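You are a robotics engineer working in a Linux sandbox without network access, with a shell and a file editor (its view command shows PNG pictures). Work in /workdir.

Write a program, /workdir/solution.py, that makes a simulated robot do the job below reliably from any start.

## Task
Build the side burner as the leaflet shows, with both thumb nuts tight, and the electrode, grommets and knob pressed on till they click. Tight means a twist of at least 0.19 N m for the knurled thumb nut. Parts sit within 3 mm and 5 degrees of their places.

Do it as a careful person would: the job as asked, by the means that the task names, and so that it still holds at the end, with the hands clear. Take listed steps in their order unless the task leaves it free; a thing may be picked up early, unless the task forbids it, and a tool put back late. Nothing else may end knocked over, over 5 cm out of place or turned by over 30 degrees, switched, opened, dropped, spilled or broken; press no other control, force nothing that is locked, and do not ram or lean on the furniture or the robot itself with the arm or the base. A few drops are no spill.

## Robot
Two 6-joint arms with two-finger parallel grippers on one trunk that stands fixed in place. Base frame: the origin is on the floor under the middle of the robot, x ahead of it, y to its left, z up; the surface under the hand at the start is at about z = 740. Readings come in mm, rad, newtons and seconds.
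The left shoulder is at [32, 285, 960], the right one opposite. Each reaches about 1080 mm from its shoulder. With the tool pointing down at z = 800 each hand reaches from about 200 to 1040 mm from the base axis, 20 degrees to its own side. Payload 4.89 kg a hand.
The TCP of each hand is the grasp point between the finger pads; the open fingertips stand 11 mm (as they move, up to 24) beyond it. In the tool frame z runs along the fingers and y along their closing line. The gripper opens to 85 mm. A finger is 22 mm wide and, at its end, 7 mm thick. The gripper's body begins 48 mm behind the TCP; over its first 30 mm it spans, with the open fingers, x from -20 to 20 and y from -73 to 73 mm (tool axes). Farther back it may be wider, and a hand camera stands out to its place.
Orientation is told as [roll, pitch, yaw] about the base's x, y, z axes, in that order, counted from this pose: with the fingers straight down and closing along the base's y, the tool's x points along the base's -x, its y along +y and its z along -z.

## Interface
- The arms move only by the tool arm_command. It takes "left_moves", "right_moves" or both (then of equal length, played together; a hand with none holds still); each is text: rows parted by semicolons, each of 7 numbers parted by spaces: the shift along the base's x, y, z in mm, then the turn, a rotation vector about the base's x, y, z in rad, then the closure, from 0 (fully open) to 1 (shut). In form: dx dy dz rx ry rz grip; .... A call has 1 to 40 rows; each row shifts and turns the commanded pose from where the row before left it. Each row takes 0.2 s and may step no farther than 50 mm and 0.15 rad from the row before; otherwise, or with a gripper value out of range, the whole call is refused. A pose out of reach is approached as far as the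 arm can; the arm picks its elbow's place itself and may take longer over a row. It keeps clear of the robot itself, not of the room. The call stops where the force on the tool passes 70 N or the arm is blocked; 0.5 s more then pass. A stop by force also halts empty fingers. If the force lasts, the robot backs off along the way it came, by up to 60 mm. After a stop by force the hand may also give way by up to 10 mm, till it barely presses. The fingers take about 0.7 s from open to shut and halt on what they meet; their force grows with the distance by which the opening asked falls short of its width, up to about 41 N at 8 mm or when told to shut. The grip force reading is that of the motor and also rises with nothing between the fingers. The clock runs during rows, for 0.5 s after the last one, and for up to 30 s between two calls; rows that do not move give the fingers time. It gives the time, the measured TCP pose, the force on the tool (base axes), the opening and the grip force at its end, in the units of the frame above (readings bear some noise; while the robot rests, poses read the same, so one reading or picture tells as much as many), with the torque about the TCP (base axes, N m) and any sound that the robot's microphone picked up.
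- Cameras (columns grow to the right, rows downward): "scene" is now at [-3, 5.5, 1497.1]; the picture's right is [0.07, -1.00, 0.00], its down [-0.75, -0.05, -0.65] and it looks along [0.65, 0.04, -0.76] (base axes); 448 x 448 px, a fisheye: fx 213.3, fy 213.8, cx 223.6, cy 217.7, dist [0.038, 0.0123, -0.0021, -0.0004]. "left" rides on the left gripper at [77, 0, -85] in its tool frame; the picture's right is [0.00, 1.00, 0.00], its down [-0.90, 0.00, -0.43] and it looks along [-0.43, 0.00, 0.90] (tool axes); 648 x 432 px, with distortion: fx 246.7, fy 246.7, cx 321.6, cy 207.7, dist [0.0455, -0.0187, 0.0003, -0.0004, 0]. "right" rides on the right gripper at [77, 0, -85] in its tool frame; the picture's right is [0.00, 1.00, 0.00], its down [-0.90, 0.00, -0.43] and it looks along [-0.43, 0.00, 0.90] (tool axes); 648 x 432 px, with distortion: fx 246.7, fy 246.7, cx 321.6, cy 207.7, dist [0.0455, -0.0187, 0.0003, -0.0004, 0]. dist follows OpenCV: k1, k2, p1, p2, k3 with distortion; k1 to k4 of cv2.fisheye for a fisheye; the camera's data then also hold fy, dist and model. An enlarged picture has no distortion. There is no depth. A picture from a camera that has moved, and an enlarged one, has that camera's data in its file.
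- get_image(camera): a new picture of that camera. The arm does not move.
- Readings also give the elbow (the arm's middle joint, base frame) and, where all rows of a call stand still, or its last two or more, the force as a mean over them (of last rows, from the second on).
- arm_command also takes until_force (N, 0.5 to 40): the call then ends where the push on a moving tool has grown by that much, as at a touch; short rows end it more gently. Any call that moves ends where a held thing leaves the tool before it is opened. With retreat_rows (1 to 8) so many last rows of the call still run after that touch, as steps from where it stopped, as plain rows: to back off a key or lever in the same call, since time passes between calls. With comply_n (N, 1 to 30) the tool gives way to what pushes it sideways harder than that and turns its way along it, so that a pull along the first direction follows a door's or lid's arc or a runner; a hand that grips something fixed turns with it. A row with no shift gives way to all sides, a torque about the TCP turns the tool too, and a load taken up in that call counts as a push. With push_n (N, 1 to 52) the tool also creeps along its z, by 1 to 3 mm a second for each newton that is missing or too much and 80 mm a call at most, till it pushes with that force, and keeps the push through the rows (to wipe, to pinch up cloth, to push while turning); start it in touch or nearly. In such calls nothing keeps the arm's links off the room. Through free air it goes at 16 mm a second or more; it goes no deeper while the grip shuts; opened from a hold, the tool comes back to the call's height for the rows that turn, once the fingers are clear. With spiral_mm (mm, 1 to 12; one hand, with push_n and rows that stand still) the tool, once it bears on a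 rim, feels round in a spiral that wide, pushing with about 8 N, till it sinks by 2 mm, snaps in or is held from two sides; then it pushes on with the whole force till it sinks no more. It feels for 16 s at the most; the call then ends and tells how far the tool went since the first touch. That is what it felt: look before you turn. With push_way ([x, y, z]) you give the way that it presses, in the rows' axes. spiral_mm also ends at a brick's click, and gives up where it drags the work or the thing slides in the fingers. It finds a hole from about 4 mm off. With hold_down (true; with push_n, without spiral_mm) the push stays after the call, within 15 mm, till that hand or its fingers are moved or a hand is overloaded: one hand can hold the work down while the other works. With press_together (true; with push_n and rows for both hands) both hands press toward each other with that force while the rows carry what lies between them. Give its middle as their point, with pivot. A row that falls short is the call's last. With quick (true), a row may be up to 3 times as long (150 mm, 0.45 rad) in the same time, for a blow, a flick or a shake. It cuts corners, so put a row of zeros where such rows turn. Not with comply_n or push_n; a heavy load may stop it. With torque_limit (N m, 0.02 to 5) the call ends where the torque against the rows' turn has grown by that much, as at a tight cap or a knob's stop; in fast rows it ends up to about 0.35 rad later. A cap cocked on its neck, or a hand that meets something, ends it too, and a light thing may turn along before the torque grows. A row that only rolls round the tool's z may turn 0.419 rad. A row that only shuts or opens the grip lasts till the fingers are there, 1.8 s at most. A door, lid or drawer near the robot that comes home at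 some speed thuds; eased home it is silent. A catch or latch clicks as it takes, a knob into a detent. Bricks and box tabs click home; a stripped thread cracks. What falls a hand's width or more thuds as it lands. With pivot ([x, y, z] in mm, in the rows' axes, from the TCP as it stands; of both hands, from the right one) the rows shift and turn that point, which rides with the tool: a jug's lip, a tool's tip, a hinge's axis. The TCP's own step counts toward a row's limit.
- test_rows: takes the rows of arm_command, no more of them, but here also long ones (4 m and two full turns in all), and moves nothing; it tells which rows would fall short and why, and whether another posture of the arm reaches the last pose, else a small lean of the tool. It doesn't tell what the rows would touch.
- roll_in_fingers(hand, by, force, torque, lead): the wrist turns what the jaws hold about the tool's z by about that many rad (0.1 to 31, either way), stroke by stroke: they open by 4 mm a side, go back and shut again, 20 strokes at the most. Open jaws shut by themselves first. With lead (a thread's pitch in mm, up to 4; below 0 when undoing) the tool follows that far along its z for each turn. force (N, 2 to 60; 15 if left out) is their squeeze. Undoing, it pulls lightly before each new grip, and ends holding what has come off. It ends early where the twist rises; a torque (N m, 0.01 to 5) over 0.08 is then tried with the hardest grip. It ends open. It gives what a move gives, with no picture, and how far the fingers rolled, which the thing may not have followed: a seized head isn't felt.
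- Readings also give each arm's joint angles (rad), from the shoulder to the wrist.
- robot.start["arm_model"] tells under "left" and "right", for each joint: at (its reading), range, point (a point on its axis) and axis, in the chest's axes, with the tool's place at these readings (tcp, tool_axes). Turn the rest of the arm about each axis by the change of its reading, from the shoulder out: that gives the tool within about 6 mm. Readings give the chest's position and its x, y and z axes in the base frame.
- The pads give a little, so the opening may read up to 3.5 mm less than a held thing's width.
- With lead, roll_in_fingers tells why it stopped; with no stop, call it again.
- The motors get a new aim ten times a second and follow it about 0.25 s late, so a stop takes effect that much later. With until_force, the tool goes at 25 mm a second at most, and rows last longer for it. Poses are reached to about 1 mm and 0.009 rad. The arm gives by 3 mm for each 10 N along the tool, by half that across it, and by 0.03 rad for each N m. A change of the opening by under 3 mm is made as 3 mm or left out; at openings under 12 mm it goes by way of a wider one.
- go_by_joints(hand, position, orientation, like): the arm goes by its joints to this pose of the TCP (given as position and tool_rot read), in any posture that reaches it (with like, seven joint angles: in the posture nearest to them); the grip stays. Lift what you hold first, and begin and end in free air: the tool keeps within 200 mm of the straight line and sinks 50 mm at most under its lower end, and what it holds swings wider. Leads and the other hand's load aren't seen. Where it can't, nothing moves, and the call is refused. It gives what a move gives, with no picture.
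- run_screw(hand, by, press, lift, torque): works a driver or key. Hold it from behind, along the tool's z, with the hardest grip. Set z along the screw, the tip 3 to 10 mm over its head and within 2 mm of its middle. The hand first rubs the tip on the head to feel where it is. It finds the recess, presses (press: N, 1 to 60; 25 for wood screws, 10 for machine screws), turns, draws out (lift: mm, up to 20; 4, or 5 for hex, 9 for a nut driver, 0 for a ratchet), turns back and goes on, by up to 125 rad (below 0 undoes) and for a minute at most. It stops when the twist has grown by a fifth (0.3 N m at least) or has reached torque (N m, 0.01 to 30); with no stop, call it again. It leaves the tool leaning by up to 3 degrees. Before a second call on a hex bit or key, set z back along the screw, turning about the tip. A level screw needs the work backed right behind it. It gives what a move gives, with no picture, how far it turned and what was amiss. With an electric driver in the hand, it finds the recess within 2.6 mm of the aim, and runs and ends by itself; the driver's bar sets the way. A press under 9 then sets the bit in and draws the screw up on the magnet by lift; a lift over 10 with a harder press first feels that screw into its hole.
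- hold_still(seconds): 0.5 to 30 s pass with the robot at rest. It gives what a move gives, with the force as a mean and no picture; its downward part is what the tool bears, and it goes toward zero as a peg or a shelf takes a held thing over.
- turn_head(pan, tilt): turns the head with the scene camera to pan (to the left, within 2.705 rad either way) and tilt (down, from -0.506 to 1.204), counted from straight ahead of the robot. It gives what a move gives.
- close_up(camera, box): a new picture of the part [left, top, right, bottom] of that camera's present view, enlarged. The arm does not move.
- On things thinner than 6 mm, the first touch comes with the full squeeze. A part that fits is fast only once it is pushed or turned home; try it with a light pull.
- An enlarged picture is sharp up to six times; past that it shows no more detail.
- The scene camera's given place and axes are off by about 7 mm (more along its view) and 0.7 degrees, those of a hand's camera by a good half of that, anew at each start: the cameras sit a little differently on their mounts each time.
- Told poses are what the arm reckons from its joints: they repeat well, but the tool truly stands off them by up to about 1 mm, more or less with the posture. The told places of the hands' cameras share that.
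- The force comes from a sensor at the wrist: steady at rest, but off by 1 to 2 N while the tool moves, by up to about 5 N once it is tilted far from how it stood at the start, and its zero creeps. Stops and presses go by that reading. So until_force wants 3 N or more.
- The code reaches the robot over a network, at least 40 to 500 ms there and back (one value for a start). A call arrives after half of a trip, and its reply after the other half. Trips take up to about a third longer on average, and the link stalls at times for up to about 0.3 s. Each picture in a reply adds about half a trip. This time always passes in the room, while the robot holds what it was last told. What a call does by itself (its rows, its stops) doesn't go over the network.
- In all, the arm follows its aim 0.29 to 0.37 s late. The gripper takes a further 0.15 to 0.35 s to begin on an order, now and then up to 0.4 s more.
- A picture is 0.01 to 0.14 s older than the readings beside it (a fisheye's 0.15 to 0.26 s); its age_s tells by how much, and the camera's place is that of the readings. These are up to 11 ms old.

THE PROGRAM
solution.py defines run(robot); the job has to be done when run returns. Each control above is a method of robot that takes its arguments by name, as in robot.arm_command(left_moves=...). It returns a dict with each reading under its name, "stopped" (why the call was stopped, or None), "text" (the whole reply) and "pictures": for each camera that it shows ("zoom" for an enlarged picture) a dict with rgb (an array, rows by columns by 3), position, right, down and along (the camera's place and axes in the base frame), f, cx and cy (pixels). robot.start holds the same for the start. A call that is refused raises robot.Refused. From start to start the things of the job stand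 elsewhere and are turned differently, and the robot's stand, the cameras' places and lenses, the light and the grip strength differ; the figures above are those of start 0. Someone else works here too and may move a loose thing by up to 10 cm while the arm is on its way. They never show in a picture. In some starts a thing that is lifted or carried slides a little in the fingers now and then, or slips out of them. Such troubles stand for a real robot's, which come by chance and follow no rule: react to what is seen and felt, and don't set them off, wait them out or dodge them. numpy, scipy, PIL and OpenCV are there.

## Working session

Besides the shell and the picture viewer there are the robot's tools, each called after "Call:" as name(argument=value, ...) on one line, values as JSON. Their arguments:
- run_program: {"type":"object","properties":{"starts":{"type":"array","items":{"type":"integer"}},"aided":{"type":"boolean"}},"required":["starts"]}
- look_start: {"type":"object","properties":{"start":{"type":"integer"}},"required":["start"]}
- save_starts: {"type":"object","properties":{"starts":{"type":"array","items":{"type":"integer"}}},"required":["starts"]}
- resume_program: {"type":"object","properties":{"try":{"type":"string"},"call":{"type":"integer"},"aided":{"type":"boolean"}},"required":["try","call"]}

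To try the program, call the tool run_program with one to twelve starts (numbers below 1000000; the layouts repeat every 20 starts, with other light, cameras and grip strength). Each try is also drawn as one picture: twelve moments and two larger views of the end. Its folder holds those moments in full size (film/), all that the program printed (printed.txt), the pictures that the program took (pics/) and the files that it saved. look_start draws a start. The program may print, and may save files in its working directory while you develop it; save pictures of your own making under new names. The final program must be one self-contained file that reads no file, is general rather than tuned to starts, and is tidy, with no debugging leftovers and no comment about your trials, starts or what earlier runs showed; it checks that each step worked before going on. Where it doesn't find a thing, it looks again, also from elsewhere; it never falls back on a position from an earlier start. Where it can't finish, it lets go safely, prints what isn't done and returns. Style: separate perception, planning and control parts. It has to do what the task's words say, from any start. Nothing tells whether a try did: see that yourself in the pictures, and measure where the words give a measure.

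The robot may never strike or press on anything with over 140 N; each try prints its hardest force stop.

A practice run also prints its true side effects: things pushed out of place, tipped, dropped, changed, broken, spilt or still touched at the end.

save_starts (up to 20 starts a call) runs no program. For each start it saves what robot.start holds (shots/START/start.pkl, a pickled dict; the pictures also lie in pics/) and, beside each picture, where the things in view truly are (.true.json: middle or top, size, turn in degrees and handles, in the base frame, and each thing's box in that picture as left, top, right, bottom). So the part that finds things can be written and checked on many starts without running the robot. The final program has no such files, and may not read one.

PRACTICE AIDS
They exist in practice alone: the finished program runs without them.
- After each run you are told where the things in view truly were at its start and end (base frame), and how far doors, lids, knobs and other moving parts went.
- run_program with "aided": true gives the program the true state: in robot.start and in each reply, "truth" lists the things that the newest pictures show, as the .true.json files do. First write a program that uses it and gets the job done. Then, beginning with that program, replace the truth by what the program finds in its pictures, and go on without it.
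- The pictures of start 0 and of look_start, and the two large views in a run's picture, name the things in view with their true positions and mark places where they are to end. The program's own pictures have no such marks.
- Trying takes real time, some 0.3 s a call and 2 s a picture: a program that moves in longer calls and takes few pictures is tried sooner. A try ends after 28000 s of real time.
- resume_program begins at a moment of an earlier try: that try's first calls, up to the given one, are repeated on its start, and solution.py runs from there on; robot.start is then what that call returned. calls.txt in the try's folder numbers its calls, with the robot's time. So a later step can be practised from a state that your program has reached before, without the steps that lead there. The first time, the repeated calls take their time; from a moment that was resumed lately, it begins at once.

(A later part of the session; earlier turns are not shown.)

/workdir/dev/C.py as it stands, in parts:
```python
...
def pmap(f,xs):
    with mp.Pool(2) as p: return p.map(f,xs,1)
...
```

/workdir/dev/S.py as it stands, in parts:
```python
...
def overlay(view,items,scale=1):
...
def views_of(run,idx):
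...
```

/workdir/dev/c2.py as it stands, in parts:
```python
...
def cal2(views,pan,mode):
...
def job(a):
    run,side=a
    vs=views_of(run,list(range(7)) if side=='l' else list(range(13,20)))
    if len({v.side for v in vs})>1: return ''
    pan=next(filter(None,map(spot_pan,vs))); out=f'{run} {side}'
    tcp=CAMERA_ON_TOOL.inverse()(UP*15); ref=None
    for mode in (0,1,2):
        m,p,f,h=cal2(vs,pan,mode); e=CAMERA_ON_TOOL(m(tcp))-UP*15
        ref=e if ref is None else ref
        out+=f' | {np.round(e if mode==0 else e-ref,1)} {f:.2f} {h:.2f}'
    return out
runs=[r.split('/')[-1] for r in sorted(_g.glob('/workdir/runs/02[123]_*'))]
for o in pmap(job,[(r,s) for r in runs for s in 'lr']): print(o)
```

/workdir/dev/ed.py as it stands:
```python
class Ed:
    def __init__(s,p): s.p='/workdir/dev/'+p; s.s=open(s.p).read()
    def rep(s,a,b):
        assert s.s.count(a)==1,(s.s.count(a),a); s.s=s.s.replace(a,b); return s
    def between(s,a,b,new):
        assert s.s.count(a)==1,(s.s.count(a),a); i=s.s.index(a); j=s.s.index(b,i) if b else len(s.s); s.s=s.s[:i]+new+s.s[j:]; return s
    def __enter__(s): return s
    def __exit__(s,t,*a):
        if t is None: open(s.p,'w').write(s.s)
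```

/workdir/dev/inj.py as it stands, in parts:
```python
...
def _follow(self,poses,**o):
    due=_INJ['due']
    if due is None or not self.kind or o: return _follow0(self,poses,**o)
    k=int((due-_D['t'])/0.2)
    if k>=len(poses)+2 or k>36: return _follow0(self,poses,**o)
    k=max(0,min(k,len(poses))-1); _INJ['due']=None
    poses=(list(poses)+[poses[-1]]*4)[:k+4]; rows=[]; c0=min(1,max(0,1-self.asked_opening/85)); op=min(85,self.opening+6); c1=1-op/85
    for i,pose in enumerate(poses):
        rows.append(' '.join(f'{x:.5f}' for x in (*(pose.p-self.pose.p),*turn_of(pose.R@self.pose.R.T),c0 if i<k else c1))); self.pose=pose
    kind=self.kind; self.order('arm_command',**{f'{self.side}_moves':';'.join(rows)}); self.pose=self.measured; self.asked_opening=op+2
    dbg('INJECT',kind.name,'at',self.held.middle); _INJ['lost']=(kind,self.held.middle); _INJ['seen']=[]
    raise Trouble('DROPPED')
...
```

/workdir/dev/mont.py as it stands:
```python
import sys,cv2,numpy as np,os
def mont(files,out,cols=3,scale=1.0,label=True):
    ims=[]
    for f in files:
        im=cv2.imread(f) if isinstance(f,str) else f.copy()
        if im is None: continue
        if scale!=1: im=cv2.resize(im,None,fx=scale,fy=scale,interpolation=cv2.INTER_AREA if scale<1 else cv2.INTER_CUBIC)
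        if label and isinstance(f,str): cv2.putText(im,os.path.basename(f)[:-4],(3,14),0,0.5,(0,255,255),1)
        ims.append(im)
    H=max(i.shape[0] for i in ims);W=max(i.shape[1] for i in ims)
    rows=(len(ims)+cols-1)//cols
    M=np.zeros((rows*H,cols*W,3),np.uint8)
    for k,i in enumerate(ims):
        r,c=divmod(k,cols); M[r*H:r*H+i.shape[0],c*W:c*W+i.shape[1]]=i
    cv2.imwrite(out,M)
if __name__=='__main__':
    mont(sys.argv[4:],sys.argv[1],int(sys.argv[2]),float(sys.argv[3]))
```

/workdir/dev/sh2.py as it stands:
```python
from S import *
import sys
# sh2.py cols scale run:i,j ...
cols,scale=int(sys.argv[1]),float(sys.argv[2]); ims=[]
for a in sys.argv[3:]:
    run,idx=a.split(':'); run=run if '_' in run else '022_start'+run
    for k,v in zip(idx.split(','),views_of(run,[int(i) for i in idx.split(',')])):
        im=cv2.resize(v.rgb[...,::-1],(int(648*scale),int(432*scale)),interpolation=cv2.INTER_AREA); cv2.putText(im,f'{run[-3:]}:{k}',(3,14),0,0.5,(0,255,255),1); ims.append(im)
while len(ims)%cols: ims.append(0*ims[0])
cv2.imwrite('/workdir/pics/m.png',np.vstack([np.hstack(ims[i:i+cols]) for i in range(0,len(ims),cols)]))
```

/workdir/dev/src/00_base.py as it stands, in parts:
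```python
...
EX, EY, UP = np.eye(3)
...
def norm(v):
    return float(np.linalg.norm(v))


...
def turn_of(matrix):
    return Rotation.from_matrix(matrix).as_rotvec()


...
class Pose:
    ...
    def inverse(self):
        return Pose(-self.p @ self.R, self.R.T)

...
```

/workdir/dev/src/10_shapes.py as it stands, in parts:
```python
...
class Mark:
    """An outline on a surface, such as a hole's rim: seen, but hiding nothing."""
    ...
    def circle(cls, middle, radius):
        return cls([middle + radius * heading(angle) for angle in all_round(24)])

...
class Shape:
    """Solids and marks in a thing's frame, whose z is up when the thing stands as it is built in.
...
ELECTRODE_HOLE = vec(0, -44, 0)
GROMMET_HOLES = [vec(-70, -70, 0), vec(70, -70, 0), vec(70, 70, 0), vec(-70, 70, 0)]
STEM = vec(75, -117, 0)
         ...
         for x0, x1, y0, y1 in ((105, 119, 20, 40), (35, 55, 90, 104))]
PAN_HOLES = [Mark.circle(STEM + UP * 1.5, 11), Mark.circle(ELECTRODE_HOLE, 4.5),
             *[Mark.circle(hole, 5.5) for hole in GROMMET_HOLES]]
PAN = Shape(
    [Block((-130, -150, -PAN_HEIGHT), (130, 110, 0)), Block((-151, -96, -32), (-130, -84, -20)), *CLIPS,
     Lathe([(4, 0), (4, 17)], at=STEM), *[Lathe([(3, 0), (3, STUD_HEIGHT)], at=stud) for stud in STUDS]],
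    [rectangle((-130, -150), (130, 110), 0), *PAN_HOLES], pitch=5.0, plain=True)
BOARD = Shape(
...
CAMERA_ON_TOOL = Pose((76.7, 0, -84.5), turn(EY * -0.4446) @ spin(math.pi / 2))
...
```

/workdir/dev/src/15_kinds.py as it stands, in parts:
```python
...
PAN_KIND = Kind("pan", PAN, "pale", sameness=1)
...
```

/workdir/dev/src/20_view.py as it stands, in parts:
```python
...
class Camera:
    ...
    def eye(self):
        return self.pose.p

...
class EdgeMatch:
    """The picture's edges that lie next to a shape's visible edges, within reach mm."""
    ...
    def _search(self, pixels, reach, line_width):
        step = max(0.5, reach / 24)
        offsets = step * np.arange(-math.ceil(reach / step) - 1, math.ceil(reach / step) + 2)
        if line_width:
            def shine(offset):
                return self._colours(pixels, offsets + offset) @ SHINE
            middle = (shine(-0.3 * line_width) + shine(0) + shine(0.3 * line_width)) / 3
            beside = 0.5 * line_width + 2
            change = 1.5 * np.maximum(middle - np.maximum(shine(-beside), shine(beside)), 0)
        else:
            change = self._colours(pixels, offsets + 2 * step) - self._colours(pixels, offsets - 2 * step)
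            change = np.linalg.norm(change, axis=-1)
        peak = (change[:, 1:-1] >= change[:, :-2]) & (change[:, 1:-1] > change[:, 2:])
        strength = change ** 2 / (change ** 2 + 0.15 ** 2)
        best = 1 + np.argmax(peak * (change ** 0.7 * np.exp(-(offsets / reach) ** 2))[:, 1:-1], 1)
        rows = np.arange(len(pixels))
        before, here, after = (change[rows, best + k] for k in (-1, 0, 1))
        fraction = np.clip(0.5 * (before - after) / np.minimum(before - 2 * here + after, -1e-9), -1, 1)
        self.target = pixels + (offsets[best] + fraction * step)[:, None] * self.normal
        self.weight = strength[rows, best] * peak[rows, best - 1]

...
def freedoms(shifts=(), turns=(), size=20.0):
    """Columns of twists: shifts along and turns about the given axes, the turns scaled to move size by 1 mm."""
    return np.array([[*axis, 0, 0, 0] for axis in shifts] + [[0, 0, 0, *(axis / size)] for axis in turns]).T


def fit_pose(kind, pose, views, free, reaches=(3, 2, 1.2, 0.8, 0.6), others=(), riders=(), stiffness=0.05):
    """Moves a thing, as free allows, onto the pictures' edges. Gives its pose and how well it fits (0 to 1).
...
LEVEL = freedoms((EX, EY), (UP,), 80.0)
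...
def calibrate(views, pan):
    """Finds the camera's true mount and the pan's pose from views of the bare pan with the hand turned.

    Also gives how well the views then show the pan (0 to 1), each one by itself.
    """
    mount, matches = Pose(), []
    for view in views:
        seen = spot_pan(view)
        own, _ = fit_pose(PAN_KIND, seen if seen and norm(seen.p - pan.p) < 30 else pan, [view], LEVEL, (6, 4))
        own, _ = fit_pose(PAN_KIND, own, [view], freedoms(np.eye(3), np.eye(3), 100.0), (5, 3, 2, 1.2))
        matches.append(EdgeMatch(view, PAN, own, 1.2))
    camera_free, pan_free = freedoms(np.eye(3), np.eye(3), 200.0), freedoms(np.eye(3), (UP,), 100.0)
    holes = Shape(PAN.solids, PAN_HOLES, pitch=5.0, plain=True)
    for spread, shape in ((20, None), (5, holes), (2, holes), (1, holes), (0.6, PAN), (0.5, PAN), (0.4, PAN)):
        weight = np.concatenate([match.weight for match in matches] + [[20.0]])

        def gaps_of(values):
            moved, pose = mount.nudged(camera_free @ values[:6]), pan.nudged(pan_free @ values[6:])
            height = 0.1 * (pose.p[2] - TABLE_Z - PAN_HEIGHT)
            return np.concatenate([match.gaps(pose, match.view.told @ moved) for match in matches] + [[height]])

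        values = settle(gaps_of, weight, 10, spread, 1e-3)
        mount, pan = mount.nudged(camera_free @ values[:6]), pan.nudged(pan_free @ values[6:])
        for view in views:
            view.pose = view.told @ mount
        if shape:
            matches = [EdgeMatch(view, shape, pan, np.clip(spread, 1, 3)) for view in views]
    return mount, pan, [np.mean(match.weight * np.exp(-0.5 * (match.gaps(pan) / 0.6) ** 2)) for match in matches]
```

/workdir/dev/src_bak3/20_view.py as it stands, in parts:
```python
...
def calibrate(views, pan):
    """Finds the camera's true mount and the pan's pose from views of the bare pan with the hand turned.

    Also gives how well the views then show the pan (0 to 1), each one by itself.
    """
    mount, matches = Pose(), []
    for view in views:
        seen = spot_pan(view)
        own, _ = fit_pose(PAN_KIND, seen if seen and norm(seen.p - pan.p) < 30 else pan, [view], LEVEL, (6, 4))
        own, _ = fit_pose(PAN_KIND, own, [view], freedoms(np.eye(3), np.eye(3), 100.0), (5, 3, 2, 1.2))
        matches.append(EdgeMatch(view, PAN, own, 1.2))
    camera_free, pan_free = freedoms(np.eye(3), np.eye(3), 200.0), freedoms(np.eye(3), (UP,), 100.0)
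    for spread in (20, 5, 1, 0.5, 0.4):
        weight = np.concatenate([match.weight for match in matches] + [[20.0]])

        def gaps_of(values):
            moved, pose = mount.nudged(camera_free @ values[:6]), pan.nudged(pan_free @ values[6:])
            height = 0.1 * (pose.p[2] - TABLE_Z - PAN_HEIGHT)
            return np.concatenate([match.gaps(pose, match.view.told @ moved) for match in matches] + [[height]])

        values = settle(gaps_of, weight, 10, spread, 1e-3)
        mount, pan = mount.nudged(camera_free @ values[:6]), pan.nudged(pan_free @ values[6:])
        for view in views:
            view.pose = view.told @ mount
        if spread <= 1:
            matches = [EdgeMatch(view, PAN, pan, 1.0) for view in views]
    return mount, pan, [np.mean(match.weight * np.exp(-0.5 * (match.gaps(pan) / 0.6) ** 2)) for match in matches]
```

```bash
cd /workdir/dev; sed -i "s/kind=self.kind; self.order('arm_command'/kind=self.kind; self.reply=self.order('arm_command'/" inj.py; python sh2.py 3 0.66 024_start401:92,93,94,95,115,116; sed -i "s#02\[123\]_#024_#" c2.py; sed -i "s#{f:.2f} {h:.2f}#{p.yaw:.3f} {f:.2f} {h:.2f}#" c2.py; python c2.py
```

```text
024_start401 l | [-4.6  1.4 -1.2] -1.679 0.66 0.47 | [-0.1  0.1 -0.1] -1.679 0.65 0.46 | [-0.   0.2 -0.8] -1.671 0.47 0.49
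024_start401 r | [ 1.6  0.3 -0.3] -1.680 0.54 0.31 | [ 0.3  1.4 -0.7] -1.667 0.44 0.36 | [ 1.3  0.9 -1.7] -1.668 0.35 0.38
024_start405 l | [ 4.1  3.8 -1.9] -1.499 0.65 0.46 | [ 0.1  0.2 -0.1] -1.496 0.65 0.46 | [ 0.7  1.2 -0.8] -1.493 0.55 0.48
024_start405 r | [ 3.   1.3 -8. ] -1.498 0.54 0.24 | [ 1.4 -0.9 -0.2] -1.509 0.52 0.31 | [ 1.  -0.8 -0.5] -1.516 0.39 0.38
024_start409 l | [-3.4  1.6  1.2] -0.028 0.57 0.33 | [ 0.1 -1.  -0.1] -0.035 0.52 0.35 | [ 0.1 -1.2 -0.7] -0.038 0.39 0.39
024_start409 r | [-1.6 -1.6 -2. ] -0.029 0.74 0.58 | [-0. -0. -0.] -0.029 0.74 0.58 | [-0.  -0.6 -0.4] -0.033 0.66 0.57
024_start411 l | [-1.1 -0.1 -1.2] -1.586 0.45 0.20 | [ 0.2 -0.4  1. ] -1.584 0.37 0.32 | [ 0.  -0.7  1.2] -1.591 0.33 0.34
024_start411 r | [-8.3  1.5  4.5] -1.578 0.54 0.32 | [ 1.2  0.3 -0.7] -1.575 0.50 0.38 | [ 0.5  0.2 -1.2] -1.570 0.42 0.41
024_start413 l | [ 3.6 -0.2  2.7] -0.038 0.63 0.41 | [ 0.   0.1 -0. ] -0.037 0.63 0.41 | [-0.5  1.1  0. ] -0.026 0.41 0.43
024_start413 r | [-1.9 -0.7 -3.8] -0.038 0.66 0.47 | [-0.   0.2 -0. ] -0.038 0.66 0.47 | [ 1.   0.5 -0.7] -0.035 0.49 0.50
024_start418 l | [ 2.3 -4.5 -1.3] -3.117 0.61 0.38 | [ 0.  -0.1 -0. ] -3.116 0.61 0.38 | [-0.3  0.1  0.6] -3.113 0.48 0.43
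024_start418 r | [ 4.9  2.5 -6.4] -3.118 0.61 0.40 | [ 0. -0.  0.] -3.117 0.61 0.40 | [ 0.9  0.1 -1.5] -3.109 0.40 0.43
```

View /workdir/pics/m.png

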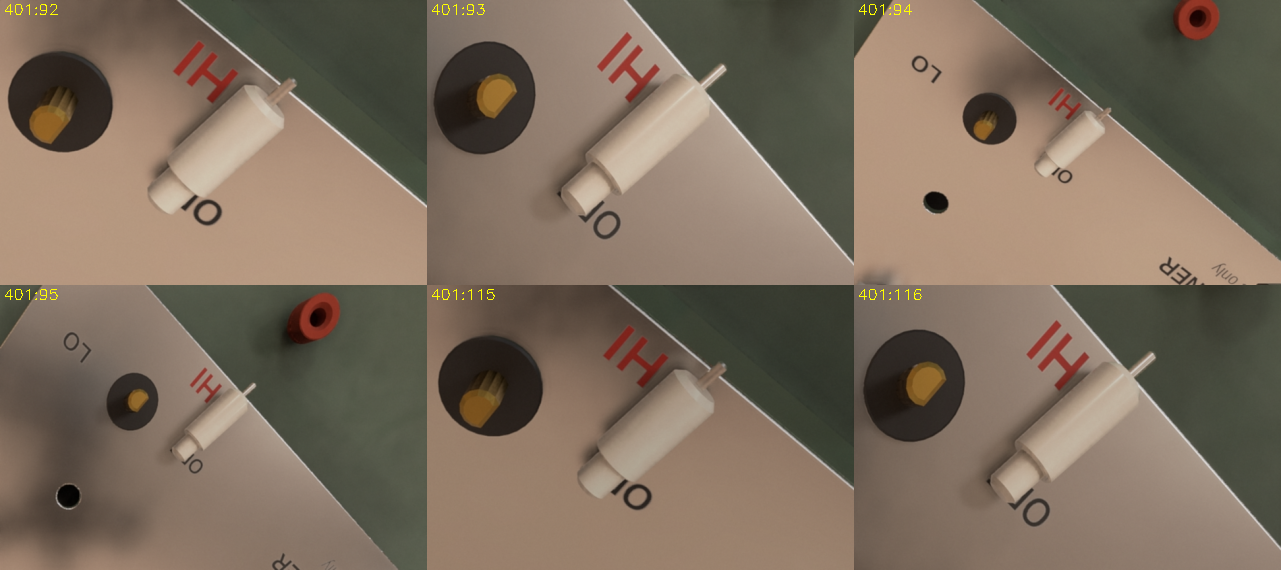

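```bash
cd /workdir/dev; cat > c5.py <<'E'
from S import *
import sys
from c2b import cal2
run=sys.argv[1]; idx=list(range(7)) if sys.argv[2]=='l' else list(range(13,20))
vs=views_of(run,idx)
pan=next(filter(None,map(spot_pan,vs)))
mount,pan,f,h=cal2(vs,pan,0)
for v in vs:
    own,s=fit_pose(PAN_KIND,pan,[v],freedoms(np.eye(3),np.eye(3),100.0),(3,2,1.2,1))
    lv,s2=fit_pose(PAN_KIND,pan,[v],LEVEL,(3,2,1.2,1))
    print(np.round(own.p-pan.p,1),np.round(turn_of(own.R@pan.R.T)*1000),round(s,2),'|',np.round(lv.p-pan.p,1),round(1000*(lv.yaw-pan.yaw)),round(s2,2))
ims=[]
for k in (1,2):
    v=vs[k]; ims.append(overlay(v,[(PAN,pan)],2))
cv2.imwrite('/workdir/pics/m.png',np.vstack([i[:620] for i in ims]))
E
sed '/^runs=/,$d' c2.py > c2b.py; python c5.py 024_start409 r;  python c5.py 024_start411 r; python c5.py 024_start411 l
```

```text
[-0.5 -0.4  0.1] [ 3. -5.  2.] 0.69 | [-0. -0.  0.] 0 0.67
[-0.3  0.3 -0.1] [-1. -4.  1.] 0.77 | [0.2 0.2 0. ] -1 0.77
[-0.2  0.1 -0.1] [-1. -1.  0.] 0.78 | [-0.1 -0.   0. ] 0 0.77
[-0.5 -0.4  0.8] [ 8. -0.  2.] 0.74 | [-0.5 -0.1  0. ] 2 0.71
[ 0.1 -0.4  0.2] [-0.  1. -1.] 0.8 | [ 0.  -0.3  0. ] -1 0.79
[-0.  -0.   0.1] [ 1.  1. -0.] 0.74 | [-0.1 -0.   0. ] 0 0.74
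[-0.2  0.2 -0. ] [-0. -1. -0.] 0.82 | [-0.1  0.2  0. ] -1 0.82
[-0.6  0.7  1.1] [  0. -11.   2.] 0.56 | [ 0.2 -0.1  0. ] -2 0.48
[-0.7 -1.  -0.1] [ 6. -4. -1.] 0.59 | [-0.   0.1  0. ] 1 0.55
[-0.3  0.7 -0.5] [-4. -4. -6.] 0.59 | [-0.3 -0.   0. ] -3 0.55
[-0.3  0.8  0.2] [-4. -0. -3.] 0.58 | [-0.4  0.5  0. ] -4 0.56
[ 0.7 -0.9 -0. ] [-2.  8. -2.] 0.68 | [ 0.2 -0.9  0. ] -1 0.66
[-0.  -1.3  0. ] [15. -3. -3.] 0.61 | [ 0.5 -0.2  0. ] -1 0.58
[-0.6  0.7 -0. ] [-3. -4. -0.] 0.69 | [0.  0.5 0. ] -2 0.67
[ 1.3 -1.2  0.9] [14. 10. -3.] 0.57 | [-0.1  0.2  0. ] 3 0.46
[-0.9  0.2  0.2] [ 3. -8.  0.] 0.6 | [0.2 0.2 0. ] 2 0.55
[ 0.9 -0.4  0. ] [ 6.  4. -2.] 0.47 | [0.7 0.1 0. ] -1 0.44
[-0.3  1.   1.6] [  5. -12.   6.] 0.49 | [0.5 0.7 0. ] -1 0.43
[-0.1 -0.2 -0. ] [ 1.  1. -1.] 0.52 | [-0.2 -0.2  0. ] 0 0.52
[0.8 0.6 0.6] [-10.   8.   7.] 0.47 | [0.2 0.1 0. ] 5 0.42
[ 1.   0.4 -0.4] [-0. 12.  0.] 0.55 | [-0.2 -0.1  0. ] -1 0.48
```

View /workdir/pics/m.png

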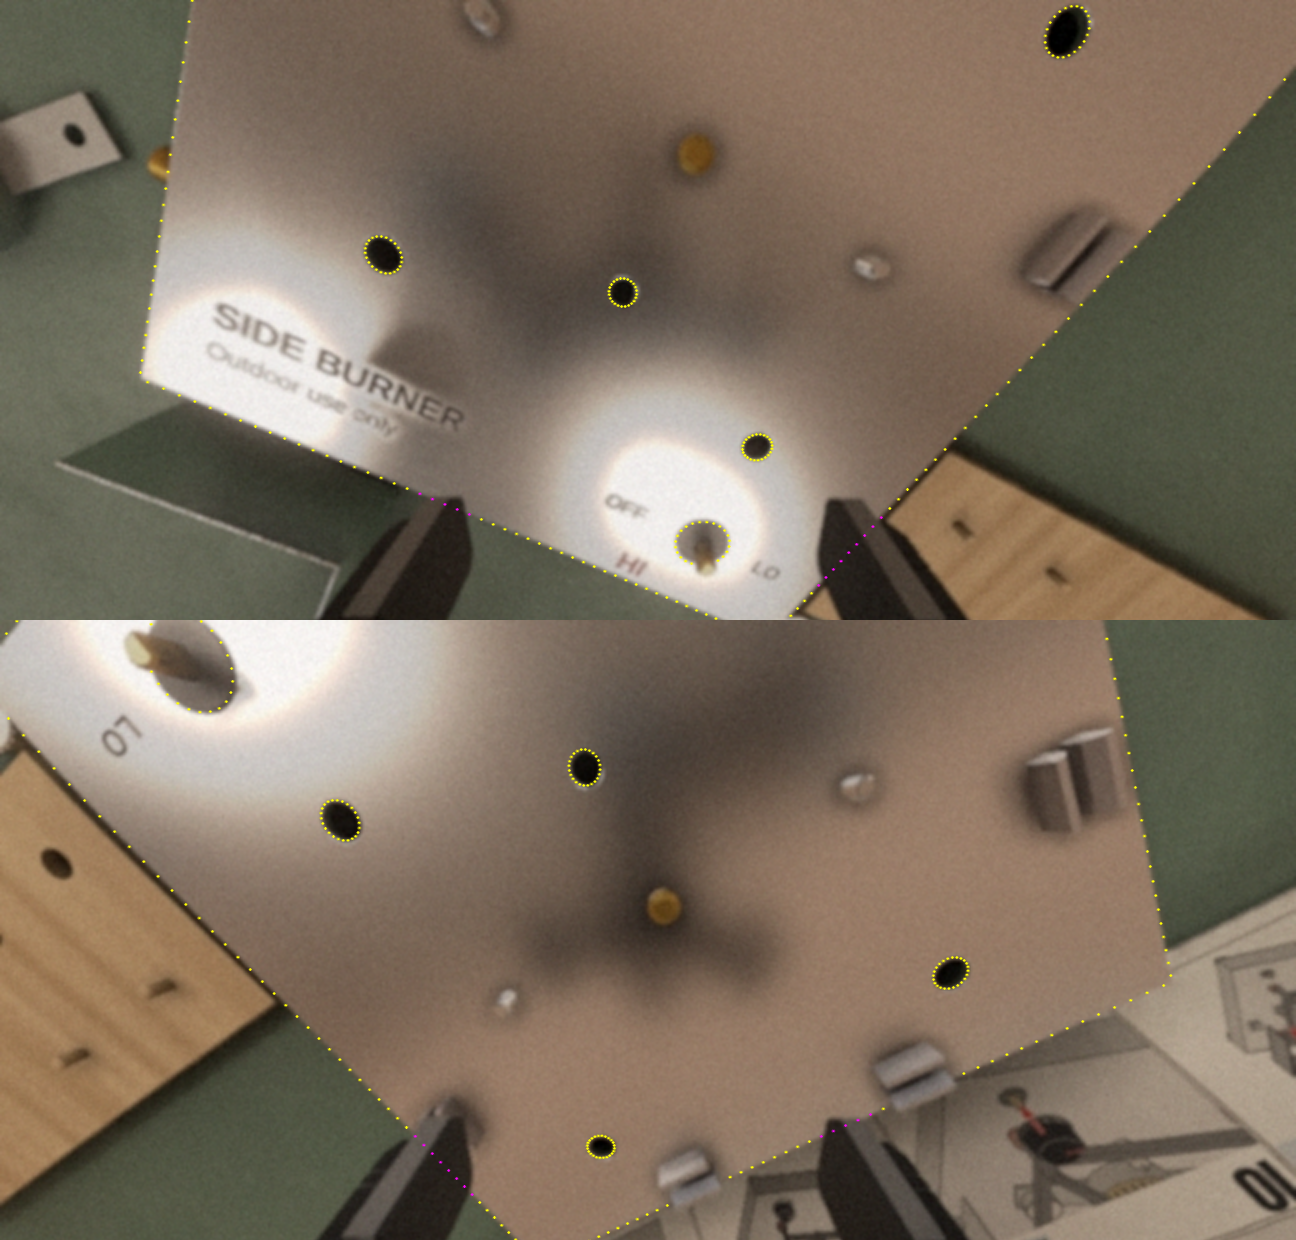

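```bash
cd /workdir/dev; cat > c6.py <<'E'
from S import *
import S,sys
from C import pmap
import c2b
from c2b import cal2
_c0=EdgeMatch._colours
def mk(g):
    def _colours(self,pixels,offsets):
        c=_c0(self,pixels,offsets)
        if not g: return c
        if not hasattr(self,'ref'): self.ref=np.log(np.exp(g*c).mean(1,keepdims=True))/g
        return np.exp(g*(c-self.ref))/g
    return _colours
def job(run):
    out=run; res={}
    for g in (0,0.6,1.0):
        EdgeMatch._colours=mk(g); o=[]
        for side in 'lr':
            vs=views_of(run,list(range(7)) if side=='l' else list(range(13,20)))
            pan=next(filter(None,map(spot_pan,vs)))
            m,p,f,h=cal2(vs,pan,0); o.append((p.yaw,f,h,*(CAMERA_ON_TOOL(m(CAMERA_ON_TOOL.inverse()(UP*15)))-UP*15),*p.p[:2]))
        res[g]=np.array(o)
    return run,res
runs=[r.split('/')[-1] for r in sorted(_g.glob('/workdir/runs/02[234]_*'))]
R=pmap(job,runs)
for g in (0,0.6,1.0):
    A=np.array([r[g] for _,r in R]); B=np.array([r[0] for _,r in R])
    d=np.abs(A[:,0,0]-A[:,1,0])*1000
    print(g,'yaw',np.round(np.percentile(d,[50,90,100]),1),'fit',np.round(np.percentile(A[...,1],[0,10,50]),2),'holes',np.round(np.percentile(A[...,2],[0,10,50]),2),'shift',np.round((A-B)[...,3:6].mean((0,1)),2),np.round(np.abs(A-B)[...,3:6].max((0,1)),2))
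for run,r in R:
    if run.endswith('11'): print(run,*[np.round(r[g][:,:6],3) for g in r],sep='\n')
E
time python c6.py
```

```text
0 yaw [1.1 3.2 8.1] fit [0.39 0.53 0.61] holes [0.2  0.28 0.39] shift [0. 0. 0.] [0. 0. 0.]
0.6 yaw [1.2 2.1 2.6] fit [0.56 0.64 0.72] holes [0.37 0.47 0.61] shift [ 0.11 -0.06 -0.25] [1.14 1.55 1.75]
1.0 yaw [1.3 1.9 2.6] fit [0.65 0.73 0.79] holes [0.51 0.64 0.75] shift [ 0.14 -0.08 -0.38] [1.86 1.95 2.24]
023_start311
[[-1.581  0.392  0.275  0.599  4.083 -6.754]
 [-1.585  0.581  0.357 -9.111 -0.89   8.414]]
[[-1.585  0.566  0.42   1.743  2.534 -8.505]
 [-1.586  0.709  0.588 -8.691 -0.82   8.044]]
[[-1.586  0.693  0.599  2.461  2.133 -8.991]
 [-1.586  0.782  0.733 -8.535 -0.833  7.922]]
024_start411
[[-1.586  0.447  0.195 -1.058 -0.137 -1.243]
 [-1.578  0.536  0.323 -8.345  1.475  4.497]]
[[-1.586  0.561  0.37  -1.082 -0.479 -1.232]
 [-1.585  0.668  0.552 -7.545  1.044  4.119]]
[[-1.586  0.653  0.538 -0.841 -0.509 -1.334]
 [-1.585  0.751  0.709 -7.485  1.101  3.963]]
real	1m23.405s
user	2m29.996s
sys	0m10.328s
```

```bash
cd /workdir/dev; cat u9.py; cat w2.py; cat mkcases.py | head -50; ls cases | cut -c1-7 | sort | uniq -c
```

```text
from C import *
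import S
def one(f):
    c=Case(f); sc=c.scene; t0=time.time(); log=[]
    S.dbg2=lambda *a:log.append(a)
    sc.others=[t for t in sc.others if t in c.others]
    if 'built' in f: sc.filled=[s for s in sc.filled if not(s.kind is c.kind and norm(sc.pan.pose(s.pose.p)-c.centre)<30)]
    rng=np.random.default_rng(abs(hash(c.name))%1000 if 0 else len(f))
    th=Thing(c.kind,c.pose.shifted(rng.normal(0,2,3)) if c.pose and c.kind.sameness else Pose(c.centre+rng.normal(0,2,3)-c.kind.middle))
    sc.others.append(th)
    if not c.close: return None
    r=examine(th,c.close[:2],sc,10)
    return c.tag,c.kind.name,r and (*c.err(r),r.score),r and c.pose and (norm(r.middle-c.pose(c.kind.middle)),norm(r.pose.axis-c.pose.axis),abs(wrap(r.pose.yaw-c.pose.yaw,2*math.pi/c.kind.sameness)) if c.kind.sameness else 0),time.time()-t0,log[-1][1]
if __name__=='__main__':
    a=sys.argv[1:]; fs=files(a[0])[::int(a[1])]
    if a[2:]: fs=[f for f in fs if any(x in f for x in a[2:])]
    R=[r for r in pmap(one,fs) if r]; pickle.dump(R,open('/tmp/r9.pkl','wb'))
    for tag,k,e,d,t,l in R:
        if not e or e[0]>3.5 or e[1]>5 or e[2]<0.5 or (d and (d[0]>0.9 or d[1]>0.04 or d[2]>0.02)): print(tag,e and np.round(e,2),d and np.round(d,2),l[:3])
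    for k in sorted({r[1] for r in R}):
        q=[r for r in R if r[1]==k and r[2]]; print(f'{k:12}',len(q),'score',np.percentile([r[2][2] for r in q],[0,10,50]).round(2),'t',np.mean([r[4] for r in q]).round(1))
from C import *
def one(f):
    c=Case(f); th=Thing(c.kind,c.pose); v=c.close[0]; others=[t for t in c.scene.around() if not(t.kind is c.kind)]+[t for t in c.scene.built if t.kind is c.kind]
    def m(pose):
        kind=traced(c.kind); p,s=fit_pose(kind,pose,[v],freedoms((EX,EY)),(1.5,1,0.7),others,stiffness=1.0)
        return s,norm(p.p-pose.p),likeness(c.kind,p,[v],others,np.clip(c.kind.radius/25,0.8,2.5)*0.7)[0]
    return c.kind.name,c.tag,v.share_shown(th,others),m(c.pose),m(c.pose.shifted(UP*-6)),m(c.pose.shifted(vec(9,6,0))),c.err(th)
if __name__=='__main__':
    R=pmap(one,files('built'))
    for k in sorted({r[0] for r in R}):
        q=[r for r in R if r[0]==k]; P=lambda i,j,p:np.percentile([r[i][j] for r in q],p).round(2)
        print(f'{k:12}',len(q),'shown',np.percentile([r[2] for r in q],[0,10,50]).round(2),'sup',P(3,0,[0,10,50]),'d',P(3,1,[90,100]),'like',P(3,2,[0,10,50]),'| -6z',P(4,0,[50,100]),P(4,2,[50,100]),'| side',P(5,0,[50,100]),P(5,2,[50,100]))
    for r in R:
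        if r[3][0]<0.25 or r[3][2]<0.1: print(r[1],round(r[2],2),np.round(r[3],2),np.round(r[6],1))
from S import *
import sys,ast,os
def allviews(d):
    f=open(d+'/views.pkl','rb'); out=[]
    while True:
        try: out.append(pickle.load(f))
        except EOFError: return out
for d in sorted(sum([_g.glob(f'/workdir/runs/{a}*') for a in sys.argv[1:]],[])):
    name=d.split('/')[-1].replace('_start','-'); V=allviews(d); L=open(d+'/dbg.txt').read().split('\n'); cp=None; prevc=0
    for i,l in enumerate(L):
        m=re.match(r'c(\d+) v(\d+) t\d+ (.*)',l)
        if not m: continue
        c,v,rest=int(m[1]),int(m[2]),m[3]
        if rest=='checkpoint': cp=pickle.load(open(f'{d}/state_{c}.pkl','rb')); cp.pop('start'); sc_line=None
        if rest.startswith('INJECT'): at=[float(x) for x in re.findall(r'-?[\d.]+',rest.split(' at ')[1])]
        def truth_near(kn,p,vs):
            c=[t for x in vs for t in (x[6] or []) if t['name'].endswith(kn.split()[-1])]
            return min(c,key=lambda t:norm(vec(*p)-t['centre'])) if c else None
        def panok():
            t=[t for x in V[max(0,v-20):v] for t in (x[6] or []) if t['name'].endswith(' pan')]
            return not t or norm(Pose(*cp['pan'])(vec(-10.5,-20,-17))-t[-1]['centre'])<5
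        m=re.match(r'LOST (.*) survey (\d+) (\d+) (\d+) truth \((\S+) (\S+) (\S+)\) (\S+) (\S+)',rest)
        if m and panok():
            a,b,e=int(m[2]),int(m[3]),int(m[4]); t=dict(centre=[float(m[k]) for k in (5,6,7)],tilt=float(m[8]),yaw=float(m[9]))
            pickle.dump(dict(kind=m[1],survey=[x[:6] for x in V[a:b]],close=[x[:6] for x in V[b:e]],state=cp,truth=t,at=at),open(f'cases/drop_{name}_{c}.pkl','wb'))
        m=re.match(r'\s*@ (studied|built) (\S+) (.*)',rest)
        if m and cp and panok():
            kn=m[2].replace('_',' '); x=[float(a) for a in m[3].split()]; pose=Pose(x[:3],turn(x[3:])); vs=V[v-(2 if m[1]=='studied' else 1):v]
            t=truth_near(kn,pose(_KINDS[kn].middle),vs)
            if t: pickle.dump(dict(kind=kn,close=[x[:6] for x in vs],state=cp,truth={k:t[k] for k in('centre','tilt','yaw')},pose=(pose.p,pose.R)),open(f'cases/{m[1]}_{name}_{c}.pkl','wb'))
    170 built_0
     79 drop_02
      1 first_0
     11 first_1
      1 first_2
      1 first_3
      1 first_4
      1 first_5
      1 first_6
      1 first_7
      1 first_8
      1 first_9
     79 pose_dr
    482 studied
```

```bash
cd /workdir/dev; (python u9.py drop 1 | tail -16; python u9.py studied 5 | tail -14; python w2.py | head -9 | cut -c1-130) > base.out 2>&1; cat > e9.py <<'E'
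from ed import Ed
with Ed('src/20_view.py') as e:
    e.rep('''            change = self._colours(pixels, offsets + 2 * step) - self._colours(pixels, offsets - 2 * step)
            change = np.linalg.norm(change, axis=-1)
''','''            after, before = (np.exp(self._colours(pixels, offsets + k * step)) for k in (2, -2))
            change = np.linalg.norm((after - before) / np.mean(after + before, 1, keepdims=True) * 2, axis=-1)
''')
    e.rep('''    holes = Shape(PAN.solids, PAN_HOLES, pitch=5.0, plain=True)
    for spread, shape in ((20, None), (5, holes), (2, holes), (1, holes), (0.6, PAN), (0.5, PAN), (0.4, PAN)):
''','''    for spread in (20, 5, 1, 0.7, 0.5, 0.5):
''')
    e.rep('''        if shape:
            matches = [EdgeMatch(view, shape, pan, np.clip(spread, 1, 3)) for view in views]
''','''        if spread <= 1:
            matches = [EdgeMatch(view, PAN, pan, 1.0) for view in views]
''')
with Ed('src/10_shapes.py') as e:
    e.between('PAN_HOLES = ','PAN = Shape(','')
    e.rep('''*PAN_HOLES], pitch''','''Mark.circle(STEM + UP * 1.5, 11), Mark.circle(ELECTRODE_HOLE, 4.5),
     *[Mark.circle(hole, 5.5) for hole in GROMMET_HOLES]], pitch''')
E
PYTHONPATH=. python e9.py; (python u9.py drop 1 | tail -16; python u9.py studied 5 | tail -14; python w2.py | head -9| cut -c1-130) > new.out 2>&1; cut -c1-130 base.out; echo; cut -c1-130 new.out
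```

```text
Still running in the background as job /tmp/bash_jobs.1000/90a07f0adeed (pid 19564).
```

```bash
cd /workdir/dev; for s in 411 405 413 418; do echo == $s; W=110 ./rg 024_start$s 60 2000 'TROUBLE|transfer.*table|INJECT|NONE|pop' | grep -v DROPPED | sed 's/stopped in row.*hand): //; s/; the comm.*//; s/grasp.*put//; s/ v[0-9]* / /' | tr '\n' ';' | cut -c1-2600; echo; done
```

```text
== 411
c65 INJECT base at [571.1 270.8 781.5];c202 INJECT grommet at [846.1 -223.8 781.2];c285 INJECT grommet at [806.6 -295.3 779.8];c362 INJECT grommet at [479.5 -311.8 779.5];c365 TROUBLE the right hand fell short of a pose;c441 INJECT grommet at [482.8 -378.2 779.7];c520 TROUBLE the left hand was stopped (the held thing left the tool; the c;c586 TROUBLE the left hand was stopped (the held thing left the tool; the c;c653 INJECT pan support at [746.1 360.9 794.5];c693 studied pan support NONE at [743.1 177.8 792.6] TRUE ((741 169 791) 21 174) yaw 78.1;c697 studied pan support NONE at [743.1 177.8 792.6] TRUE ((741 169 791) 21 174) yaw 78.1;c703 TROUBLE no pan support is to be seen within reach;c736 TROUBLE no pan support is to be seen within reach;c786 INJECT pop;c789 TROUBLE a push fit has come loose;c810    ~ arm_ until_force=5 heard: pop | FORCE;c899 == transfer pan support left cost 7.5  [493.9 386.4;c913 == transfer grommet left cost 38.4  [433 -27.8 768.6] ;c917    ~ arm_ heard: pop;c938    ~ arm_ until_force=5 heard: pop | FORCE;c1023 == transfer grommet left cost 14.7  [430.2 -56.9 ;c1082 TROUBLE the right hand was stopped (the held thing left the tool; th;c1134 held wind guard NONE at [756 -33.7 850.7] TRUE ((758 -35 855) 3 179) yaw 89.1;c1153 TROUBLE the left hand was stopped (the held thing left the tool; the ;c1224 INJECT knob at [539.2 -273.5 761.2];c1264 studied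 knob NONE at [529.3 -290.7 759.9] TRUE ((529 -292 759) 90 177) yaw -3.3;c1282 studied knob NONE at [529.8 -291.8 759.9] TRUE ((529 -292 759) 90 177) yaw -92.6;c1290 studied knob NONE at [529.6 -292.1 759.9] TRUE ((529 -292 759) 90 177) yaw -94.0;c1290 TROUBLE the knob isn't where it was seen;c1328 studied knob NONE at [532.3 -291.8 759.9] TRUE ((529 -292 759) 90 177) yaw -2.0;c1336 studied knob NONE at [529.8 -292.1 759.9] TRUE ((529 -292 759) 90 177) yaw -94.6;c1336 TROUBLE no knob is to be seen within reach;c1378 studied knob NONE at [529.4 -291.8 759.9] TRUE ((529 -292 759) 90 177) yaw -94.2;c1386 studied knob NONE at [529.4 -291.9 759.9] TRUE ((529 -292 759) 90 177) yaw -92.5;c1386 TROUBLE the knob isn't where it was seen;c1424 studied knob NONE at [529.8 -290.5 759.9] TRUE ((529 -292 759) 90 177) yaw -2.8;c1432 studied knob NONE at [529.6 -291.8 759.9] TRUE ((529 -292 759) 90 177) yaw -93.4;c1432 TROUBLE no knob is to be seen within reach;c1474 studied knob NONE at [529.5 -291.8 759.9] TRUE ((529 -292 759) 90 177) yaw -92.8;c1482 == transfer knob right cost 16.6  [450.7 -138.5 76;

== 405
c64 INJECT base at [588.1 529.5 750.9];c132 == transfer nut right cost 10.0  [517.3 -142.7 767.6;c177 INJECT nut at [520.5 -140.4 776.8];c226 == transfer nut right cost 23.9  [520 -156 768] (1.5 ;c245 == transfer nut left cost 15.6  [504.1 -140 763.5] (;c307 == transfer grommet right cost 14.3  [520 -136.5 768.3];c342 == transfer grommet right cost 14.6  [507.4 -47.3 ;c412 INJECT grommet at [630.8 -428.1 779.8];c527 INJECT pop;c530 TROUBLE a push fit has come loose;c551    ~ arm_ until_force=5 heard: pop | FORCE;c590    ~ arm_ until_force=5 heard: pop;c596 TROUBLE a push fit has come loose;c745 INJECT wind guard at [855.8 -320.3 765.6];c820 INJECT knob at [960 -264.5 783.6];

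== 413
c65 INJECT base at [476.9 119.6 781.2];c68 TROUBLE the left hand fell short of a pose;c136 studied nut NONE at [1075.9 -270.4 752.1] TRUE ((725 -333 752) 56 159) yaw -2.3;c140 studied nut NONE at [1075.9 -270.4 752.1] TRUE ((725 -333 752) 56 159) yaw -2.3;c140 TROUBLE the nut isn't where it was seen;c186 == transfer nut right cost 17.3  [512.2 132.2 768.9];c228 INJECT nut at [656.4 -522.6 791.4];c304 INJECT electrode at [778.4 -613.4 776.4];c468 INJECT flame ring at [573.5 276.9 778.7];c595 INJECT wind guard at [868.2 -500.3 798];

== 418
c103 INJECT nut at [565.4 -548.1 777.7];c157 TROUBLE the fingers didn't get the nut;c163 studied nut NONE at [569.4 -488.3 747.5] TRUE ((581 -587 747) 0 86) yaw 0.;c167 studied nut NONE at [569.4 -488.3 747.5] TRUE ((581 -587 747) 0 86) yaw 0.;c167 TROUBLE the nut isn't where it was seen;c229 == transfer electrode right cost 27.6  [413 -87.8 7;c295 INJECT grommet at [873.1 -339.7 780];c366 == transfer grommet right cost 13.6  [420 -99.6 764;c407 INJECT grommet at [517.4 -542.1 779.2];c410 TROUBLE the right hand fell short of a pose;c486 INJECT flame ring at [477.9 131.2 779.6];c489 TROUBLE the left hand fell short of a pose;c595 INJECT wind guard at [748.3 -295.1 798];c668 INJECT wind guard at [748.9 -435.6 797.4];c741 INJECT knob at [600.5 -311.3 797.8];
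```

```bash
cat /tmp/bash_jobs.1000/90a07f0adeed/stdout; cd /workdir/dev;  W=150 ./rg 024_start411 800 945 'transfer|~|TROUBLE|built|sits|touched' | cut -c1-150
```

```text
burner base  3 score [0.89 0.92 1.05] t 8.7
burner cap   7 score [1.   1.08 1.23] t 2.2
electrode    7 score [0.53 0.61 1.2 ] t 2.8
flame ring   6 score [0.86 0.9  0.98] t 2.7
grommet      24 score [1.07 1.2  1.31] t 3.2
knob         5 score [0.74 0.75 0.83] t 3.3
pan support  7 score [0.88 0.93 1.02] t 6.7
thumb nut    12 score [0.82 0.88 1.12] t 4.3
wind guard   8 score [0.92 1.01 1.35] t 10.4
022-206_856 cap z747 T180 [0.76 0.   1.31] [0.73 2.   0.  ] [(3.14, 1.31, 2691), (3.13, 1.33, 2368), (0.01, 0.9, 1697)]
022-207_1075 guar z767 T0 [0.66 0.   1.44] [7.79 0.01 0.  ] [(0.0, 1.44, 1484), (0.01, 1.49, 1335), (0.02, 1.48, 1325)]
022-207_1350 guar z767 T0 [1.71 0.   1.41] [6.82 0.   0.  ] [(0.0, 1.41, 1256), (0.0, 1.41, 1256), (0.02, 1.53, 1198)]
022-210_68 base z751 T0 None None [(1.7, -0.25, -319), (1.61, -0.31, -397), (1.62, -0.46, -448)]
022-214_224 nut z797 T180 [0.85 0.   0.7 ] [23.51  2.    0.  ] [(3.14, 0.7, 343), (3.13, 0.67, 283), (0.3, 0.38, 152)]
burner base  6 score [0.96 0.99 1.04] t 8.6
burner cap   4 score [0.97 1.   1.12] t 2.2
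electrode    5 score [1.14 1.17 1.24] t 2.9
flame ring   6 score [0.91 0.92 0.99] t 2.6
grommet      24 score [1.15 1.18 1.32] t 3.3
knob         4 score [0.72 0.74 0.8 ] t 3.4
pan support  6 score [0.94 0.94 1.06] t 6.8
thumb nut    30 score [0.7  0.8  1.07] t 4.4
wind guard   9 score [1.17 1.18 1.37] t 10.4
burner base  20 shown [0.81 0.83 0.89] sup [0.43 0.46 0.51] d [0.87 0.93] like [0.56 0.58 0.62] | -6z [0.26 0.29] [0.48 0.62] | si
burner cap   8 shown [1. 1. 1.] sup [0.29 0.51 0.72] d [0.6  0.66] like [0.23 0.58 0.75] | -6z [0.31 0.37] [0.11 0.34] | side [0.1
electrode    10 shown [0.   0.72 0.86] sup [0.   0.4  0.61] d [1.26 1.28] like [0.   0.12 0.46] | -6z [0.31 0.35] [-0.27  0.  ] | 
flame ring   12 shown [1. 1. 1.] sup [0.55 0.69 0.74] d [0.66 0.92] like [0.44 0.54 0.56] | -6z [0.33 0.4 ] [0.19 0.23] | side [0.
grommet      49 shown [1. 1. 1.] sup [0.74 0.76 0.78] d [0.44 0.75] like [0.75 0.76 0.77] | -6z [0.4  0.46] [0.36 0.4 ] | side [0.
knob         10 shown [1. 1. 1.] sup [0.44 0.47 0.57] d [0.41 0.83] like [0.49 0.5  0.59] | -6z [0.29 0.33] [0.2 0.3] | side [0.1 
pan support  9 shown [0.7  0.72 0.76] sup [0.42 0.42 0.47] d [0.97 1.  ] like [0.62 0.66 0.75] | -6z [0.36 0.43] [0.46 0.58] | sid
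thumb nut    36 shown [0.99 0.99 0.99] sup [0.11 0.51 0.58] d [0.73 1.43] like [-0.76  0.41  0.54] | -6z [0.26 0.62] [-0.33  0.74]
wind guard   16 shown [0.85 0.85 0.88] sup [0.19 0.31 0.48] d [0.81 1.31] like [0.46 0.49 0.72] | -6z [0.18 0.41] [0.46 0.84] | si

burner base  3 score [0.93 0.95 1.07] t 8.5
burner cap   7 score [1.02 1.1  1.25] t 2.2
electrode    7 score [0.52 0.62 1.19] t 2.7
flame ring   6 score [0.87 0.9  0.99] t 2.6
grommet      24 score [1.07 1.21 1.3 ] t 3.2
knob         5 score [0.74 0.75 0.82] t 3.4
pan support  7 score [0.9  0.94 1.05] t 6.6
thumb nut    12 score [0.81 0.88 1.13] t 4.2
wind guard   8 score [0.93 1.04 1.35] t 10.0
022-206_856 cap z747 T180 [0.75 0.   1.31] [0.71 2.   0.  ] [(3.14, 1.31, 2709), (3.13, 1.33, 2387), (0.01, 0.9, 1696)]
022-207_1075 guar z767 T0 [0.66 0.   1.44] [7.79 0.01 0.  ] [(0.0, 1.44, 1482), (0.02, 1.48, 1325), (0.02, 1.48, 1323)]
022-207_1350 guar z767 T0 [1.71 0.   1.4 ] [6.82 0.   0.  ] [(0.0, 1.4, 1249), (0.0, 1.4, 1249), (0.02, 1.53, 1214)]
022-210_68 base z751 T0 None None [(1.71, -0.25, -286), (1.69, -0.23, -292), (1.6, -0.46, -424)]
022-214_224 nut z797 T180 [0.85 0.   0.7 ] [23.5  2.   0. ] [(3.14, 0.7, 348), (3.13, 0.67, 286), (0.29, 0.39, 154)]
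burner base  6 score [1.   1.01 1.03] t 7.8
burner cap   4 score [0.99 1.02 1.13] t 2.1
electrode    5 score [1.15 1.17 1.24] t 2.7
flame ring   6 score [0.91 0.92 0.98] t 2.5
grommet      24 score [1.15 1.18 1.31] t 3.1
knob         4 score [0.73 0.74 0.79] t 3.7
pan support  6 score [0.95 0.95 1.08] t 6.7
thumb nut    30 score [0.7  0.79 1.07] t 4.0
wind guard   9 score [1.18 1.22 1.37] t 9.9
burner base  20 shown [0.81 0.83 0.89] sup [0.42 0.46 0.51] d [0.86 0.91] like [0.56 0.58 0.62] | -6z [0.26 0.3 ] [0.49 0.62] | si
burner cap   8 shown [1. 1. 1.] sup [0.33 0.53 0.71] d [0.68 0.74] like [0.16 0.57 0.76] | -6z [0.32 0.37] [0.11 0.33] | side [0.1
electrode    10 shown [0.   0.72 0.86] sup [0.   0.4  0.61] d [1.31 1.43] like [0.   0.14 0.46] | -6z [0.31 0.35] [-0.27  0.  ] | 
flame ring   12 shown [1. 1. 1.] sup [0.55 0.71 0.74] d [0.65 0.93] like [0.44 0.54 0.56] | -6z [0.33 0.42] [0.19 0.23] | side [0.
grommet      49 shown [1. 1. 1.] sup [0.75 0.76 0.78] d [0.44 0.74] like [0.75 0.76 0.77] | -6z [0.4  0.46] [0.36 0.4 ] | side [0.
knob         10 shown [1. 1. 1.] sup [0.47 0.5  0.57] d [0.45 0.81] like [0.5  0.51 0.59] | -6z [0.3  0.33] [0.2  0.31] | side [0.
pan support  9 shown [0.7  0.72 0.76] sup [0.44 0.44 0.49] d [1.19 1.46] like [0.62 0.67 0.75] | -6z [0.38 0.44] [0.45 0.53] | sid
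thumb nut    36 shown [0.99 0.99 0.99] sup [0.12 0.5  0.57] d [0.89 1.43] like [-0.75  0.41  0.55] | -6z [0.26 0.62] [-0.35  0.66]
wind guard   16 shown [0.85 0.85 0.88] sup [0.19 0.31 0.48] d [0.81 1.31] like [0.46 0.49 0.72] | -6z [0.18 0.41] [0.46 0.84] | si
c810 v330    ~ arm_ until_force=5 heard: pop | stopped in row 3 (left hand): FORCE
c814 v331 built l electrode [666.4 27.5 801] moved [0 0 0] tilt 0 yaw 14.3 s 1 TRUE [-0.4 0.5 1] 0 -163 (782 822)
c814 v331     sits [0.0 0.2 0] 0.6 0.6 0.9
c818 v333 == transfer electrode left cost 8.4 grasp [657.8 29.9 819.2] (-0.2 [-0.0 -0.2 0]) put [658.1 27.6 818.5] (-0.0 [-0.0 -0.2 0]) seat
c824 v334    ~ arm_ push_n=18 heard: snap
c828 v335 built l electrode [666.4 27.5 801] moved [0 0 0] tilt 0 yaw 14.3 s 1 TRUE [-0.4 0.5 -0.0] 0 -163 (781 821)
c828 v335     sits [-0.6 0.3 0] 0.6 0.5 0.9
c837 v339 == transfer grommet right cost 4.2 grasp [779.3 -43.2 817.9] (0.5 [0 0 -0]) put [779.6 -43.9 816.3] (0.5 [0 0 0]) seat
c848 v340    ~ arm_ until_force=5 stopped in row 6 (right hand): FORCE
c852 v341 built r grommet [779.6 -43.9 792.5] moved [0 0 0] tilt 0 yaw -0.7 s 1 TRUE [-0.6 -0.1 0.5] 0 97 (783 802)
c852 v341     sits [0.2 1.1 0] 0.7 0.7 1.
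c856 v343 == transfer grommet right cost 3.6 grasp [639.6 -41.1 818] (0.5 [0 0 -0]) put [639.6 -42.2 816.3] (0.5 [0 0 0]) seat
c867 v344    ~ arm_ until_force=5 stopped in row 5 (right hand): FORCE
c871 v345 built r grommet [639.6 -42.2 792.5] moved [0 0 0] tilt 0 yaw -0.7 s 1 TRUE [-0.6 1.2 0.5] 0 97 (783 802)
c871 v345     sits [0.6 1.6 0] 0.7 0.7 1.
c876 v347 == transfer grommet left cost 6.7 grasp [636.4 96.8 815.4] (0.2 [0 0 -0]) put [636.9 95.4 816.3] (0.5 [0 0 0]) seat
c887 v348    ~ arm_ until_force=5 stopped in row 5 (left hand): FORCE
c891 v349 built l grommet [641.3 97.8 792.5] moved [0 0 0] tilt 0 yaw 14.3 s 1 TRUE [0.7 1.2 0.5] 0 119 (783 802)
c891 v349     sits [-0.7 -0.0 0] 0.7 0.7 1.
c899 v353 == transfer pan support left cost 7.5 grasp [714.3 161.8 834.2] (0.7 [-0.2 -0.1 0]) put [493.9 386.4 836.5] (0.1 [-0.3 0.0 0]) table
c907 v355    ~ arm_ until_force=5 stopped in row 13 (left hand): FORCE
c913 v357 == transfer grommet left cost 38.4 grasp [786.1 114.8 813.6] (1.3 [-1 0.3 0]) put [433 -27.8 768.6] (-1.0 [-0.5 -0.3 0]) table
c917 v358    ~ arm_ heard: pop
c921 v359    ~ arm_ until_force=5 stopped in row 13 (left hand): FORCE
c927 v361 == transfer electrode left cost 8.4 grasp [657.8 29.9 818.3] (-0.2 [-0.0 -0.2 0]) put [658.1 27.6 818.5] (-0.0 [-0.0 -0.2 0]) seat
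c938 v362    ~ arm_ until_force=5 heard: pop | stopped in row 4 (left hand): FORCE
c942 v363 built l electrode [666.4 27.5 801] moved [0 0 0] tilt 0 yaw 14.3 s 1 TRUE [-0.4 0.5 1] 0 -161 (782 822)
c942 v363     sits [-0.0 0.0 0] 0.6 0.5 0.9
```

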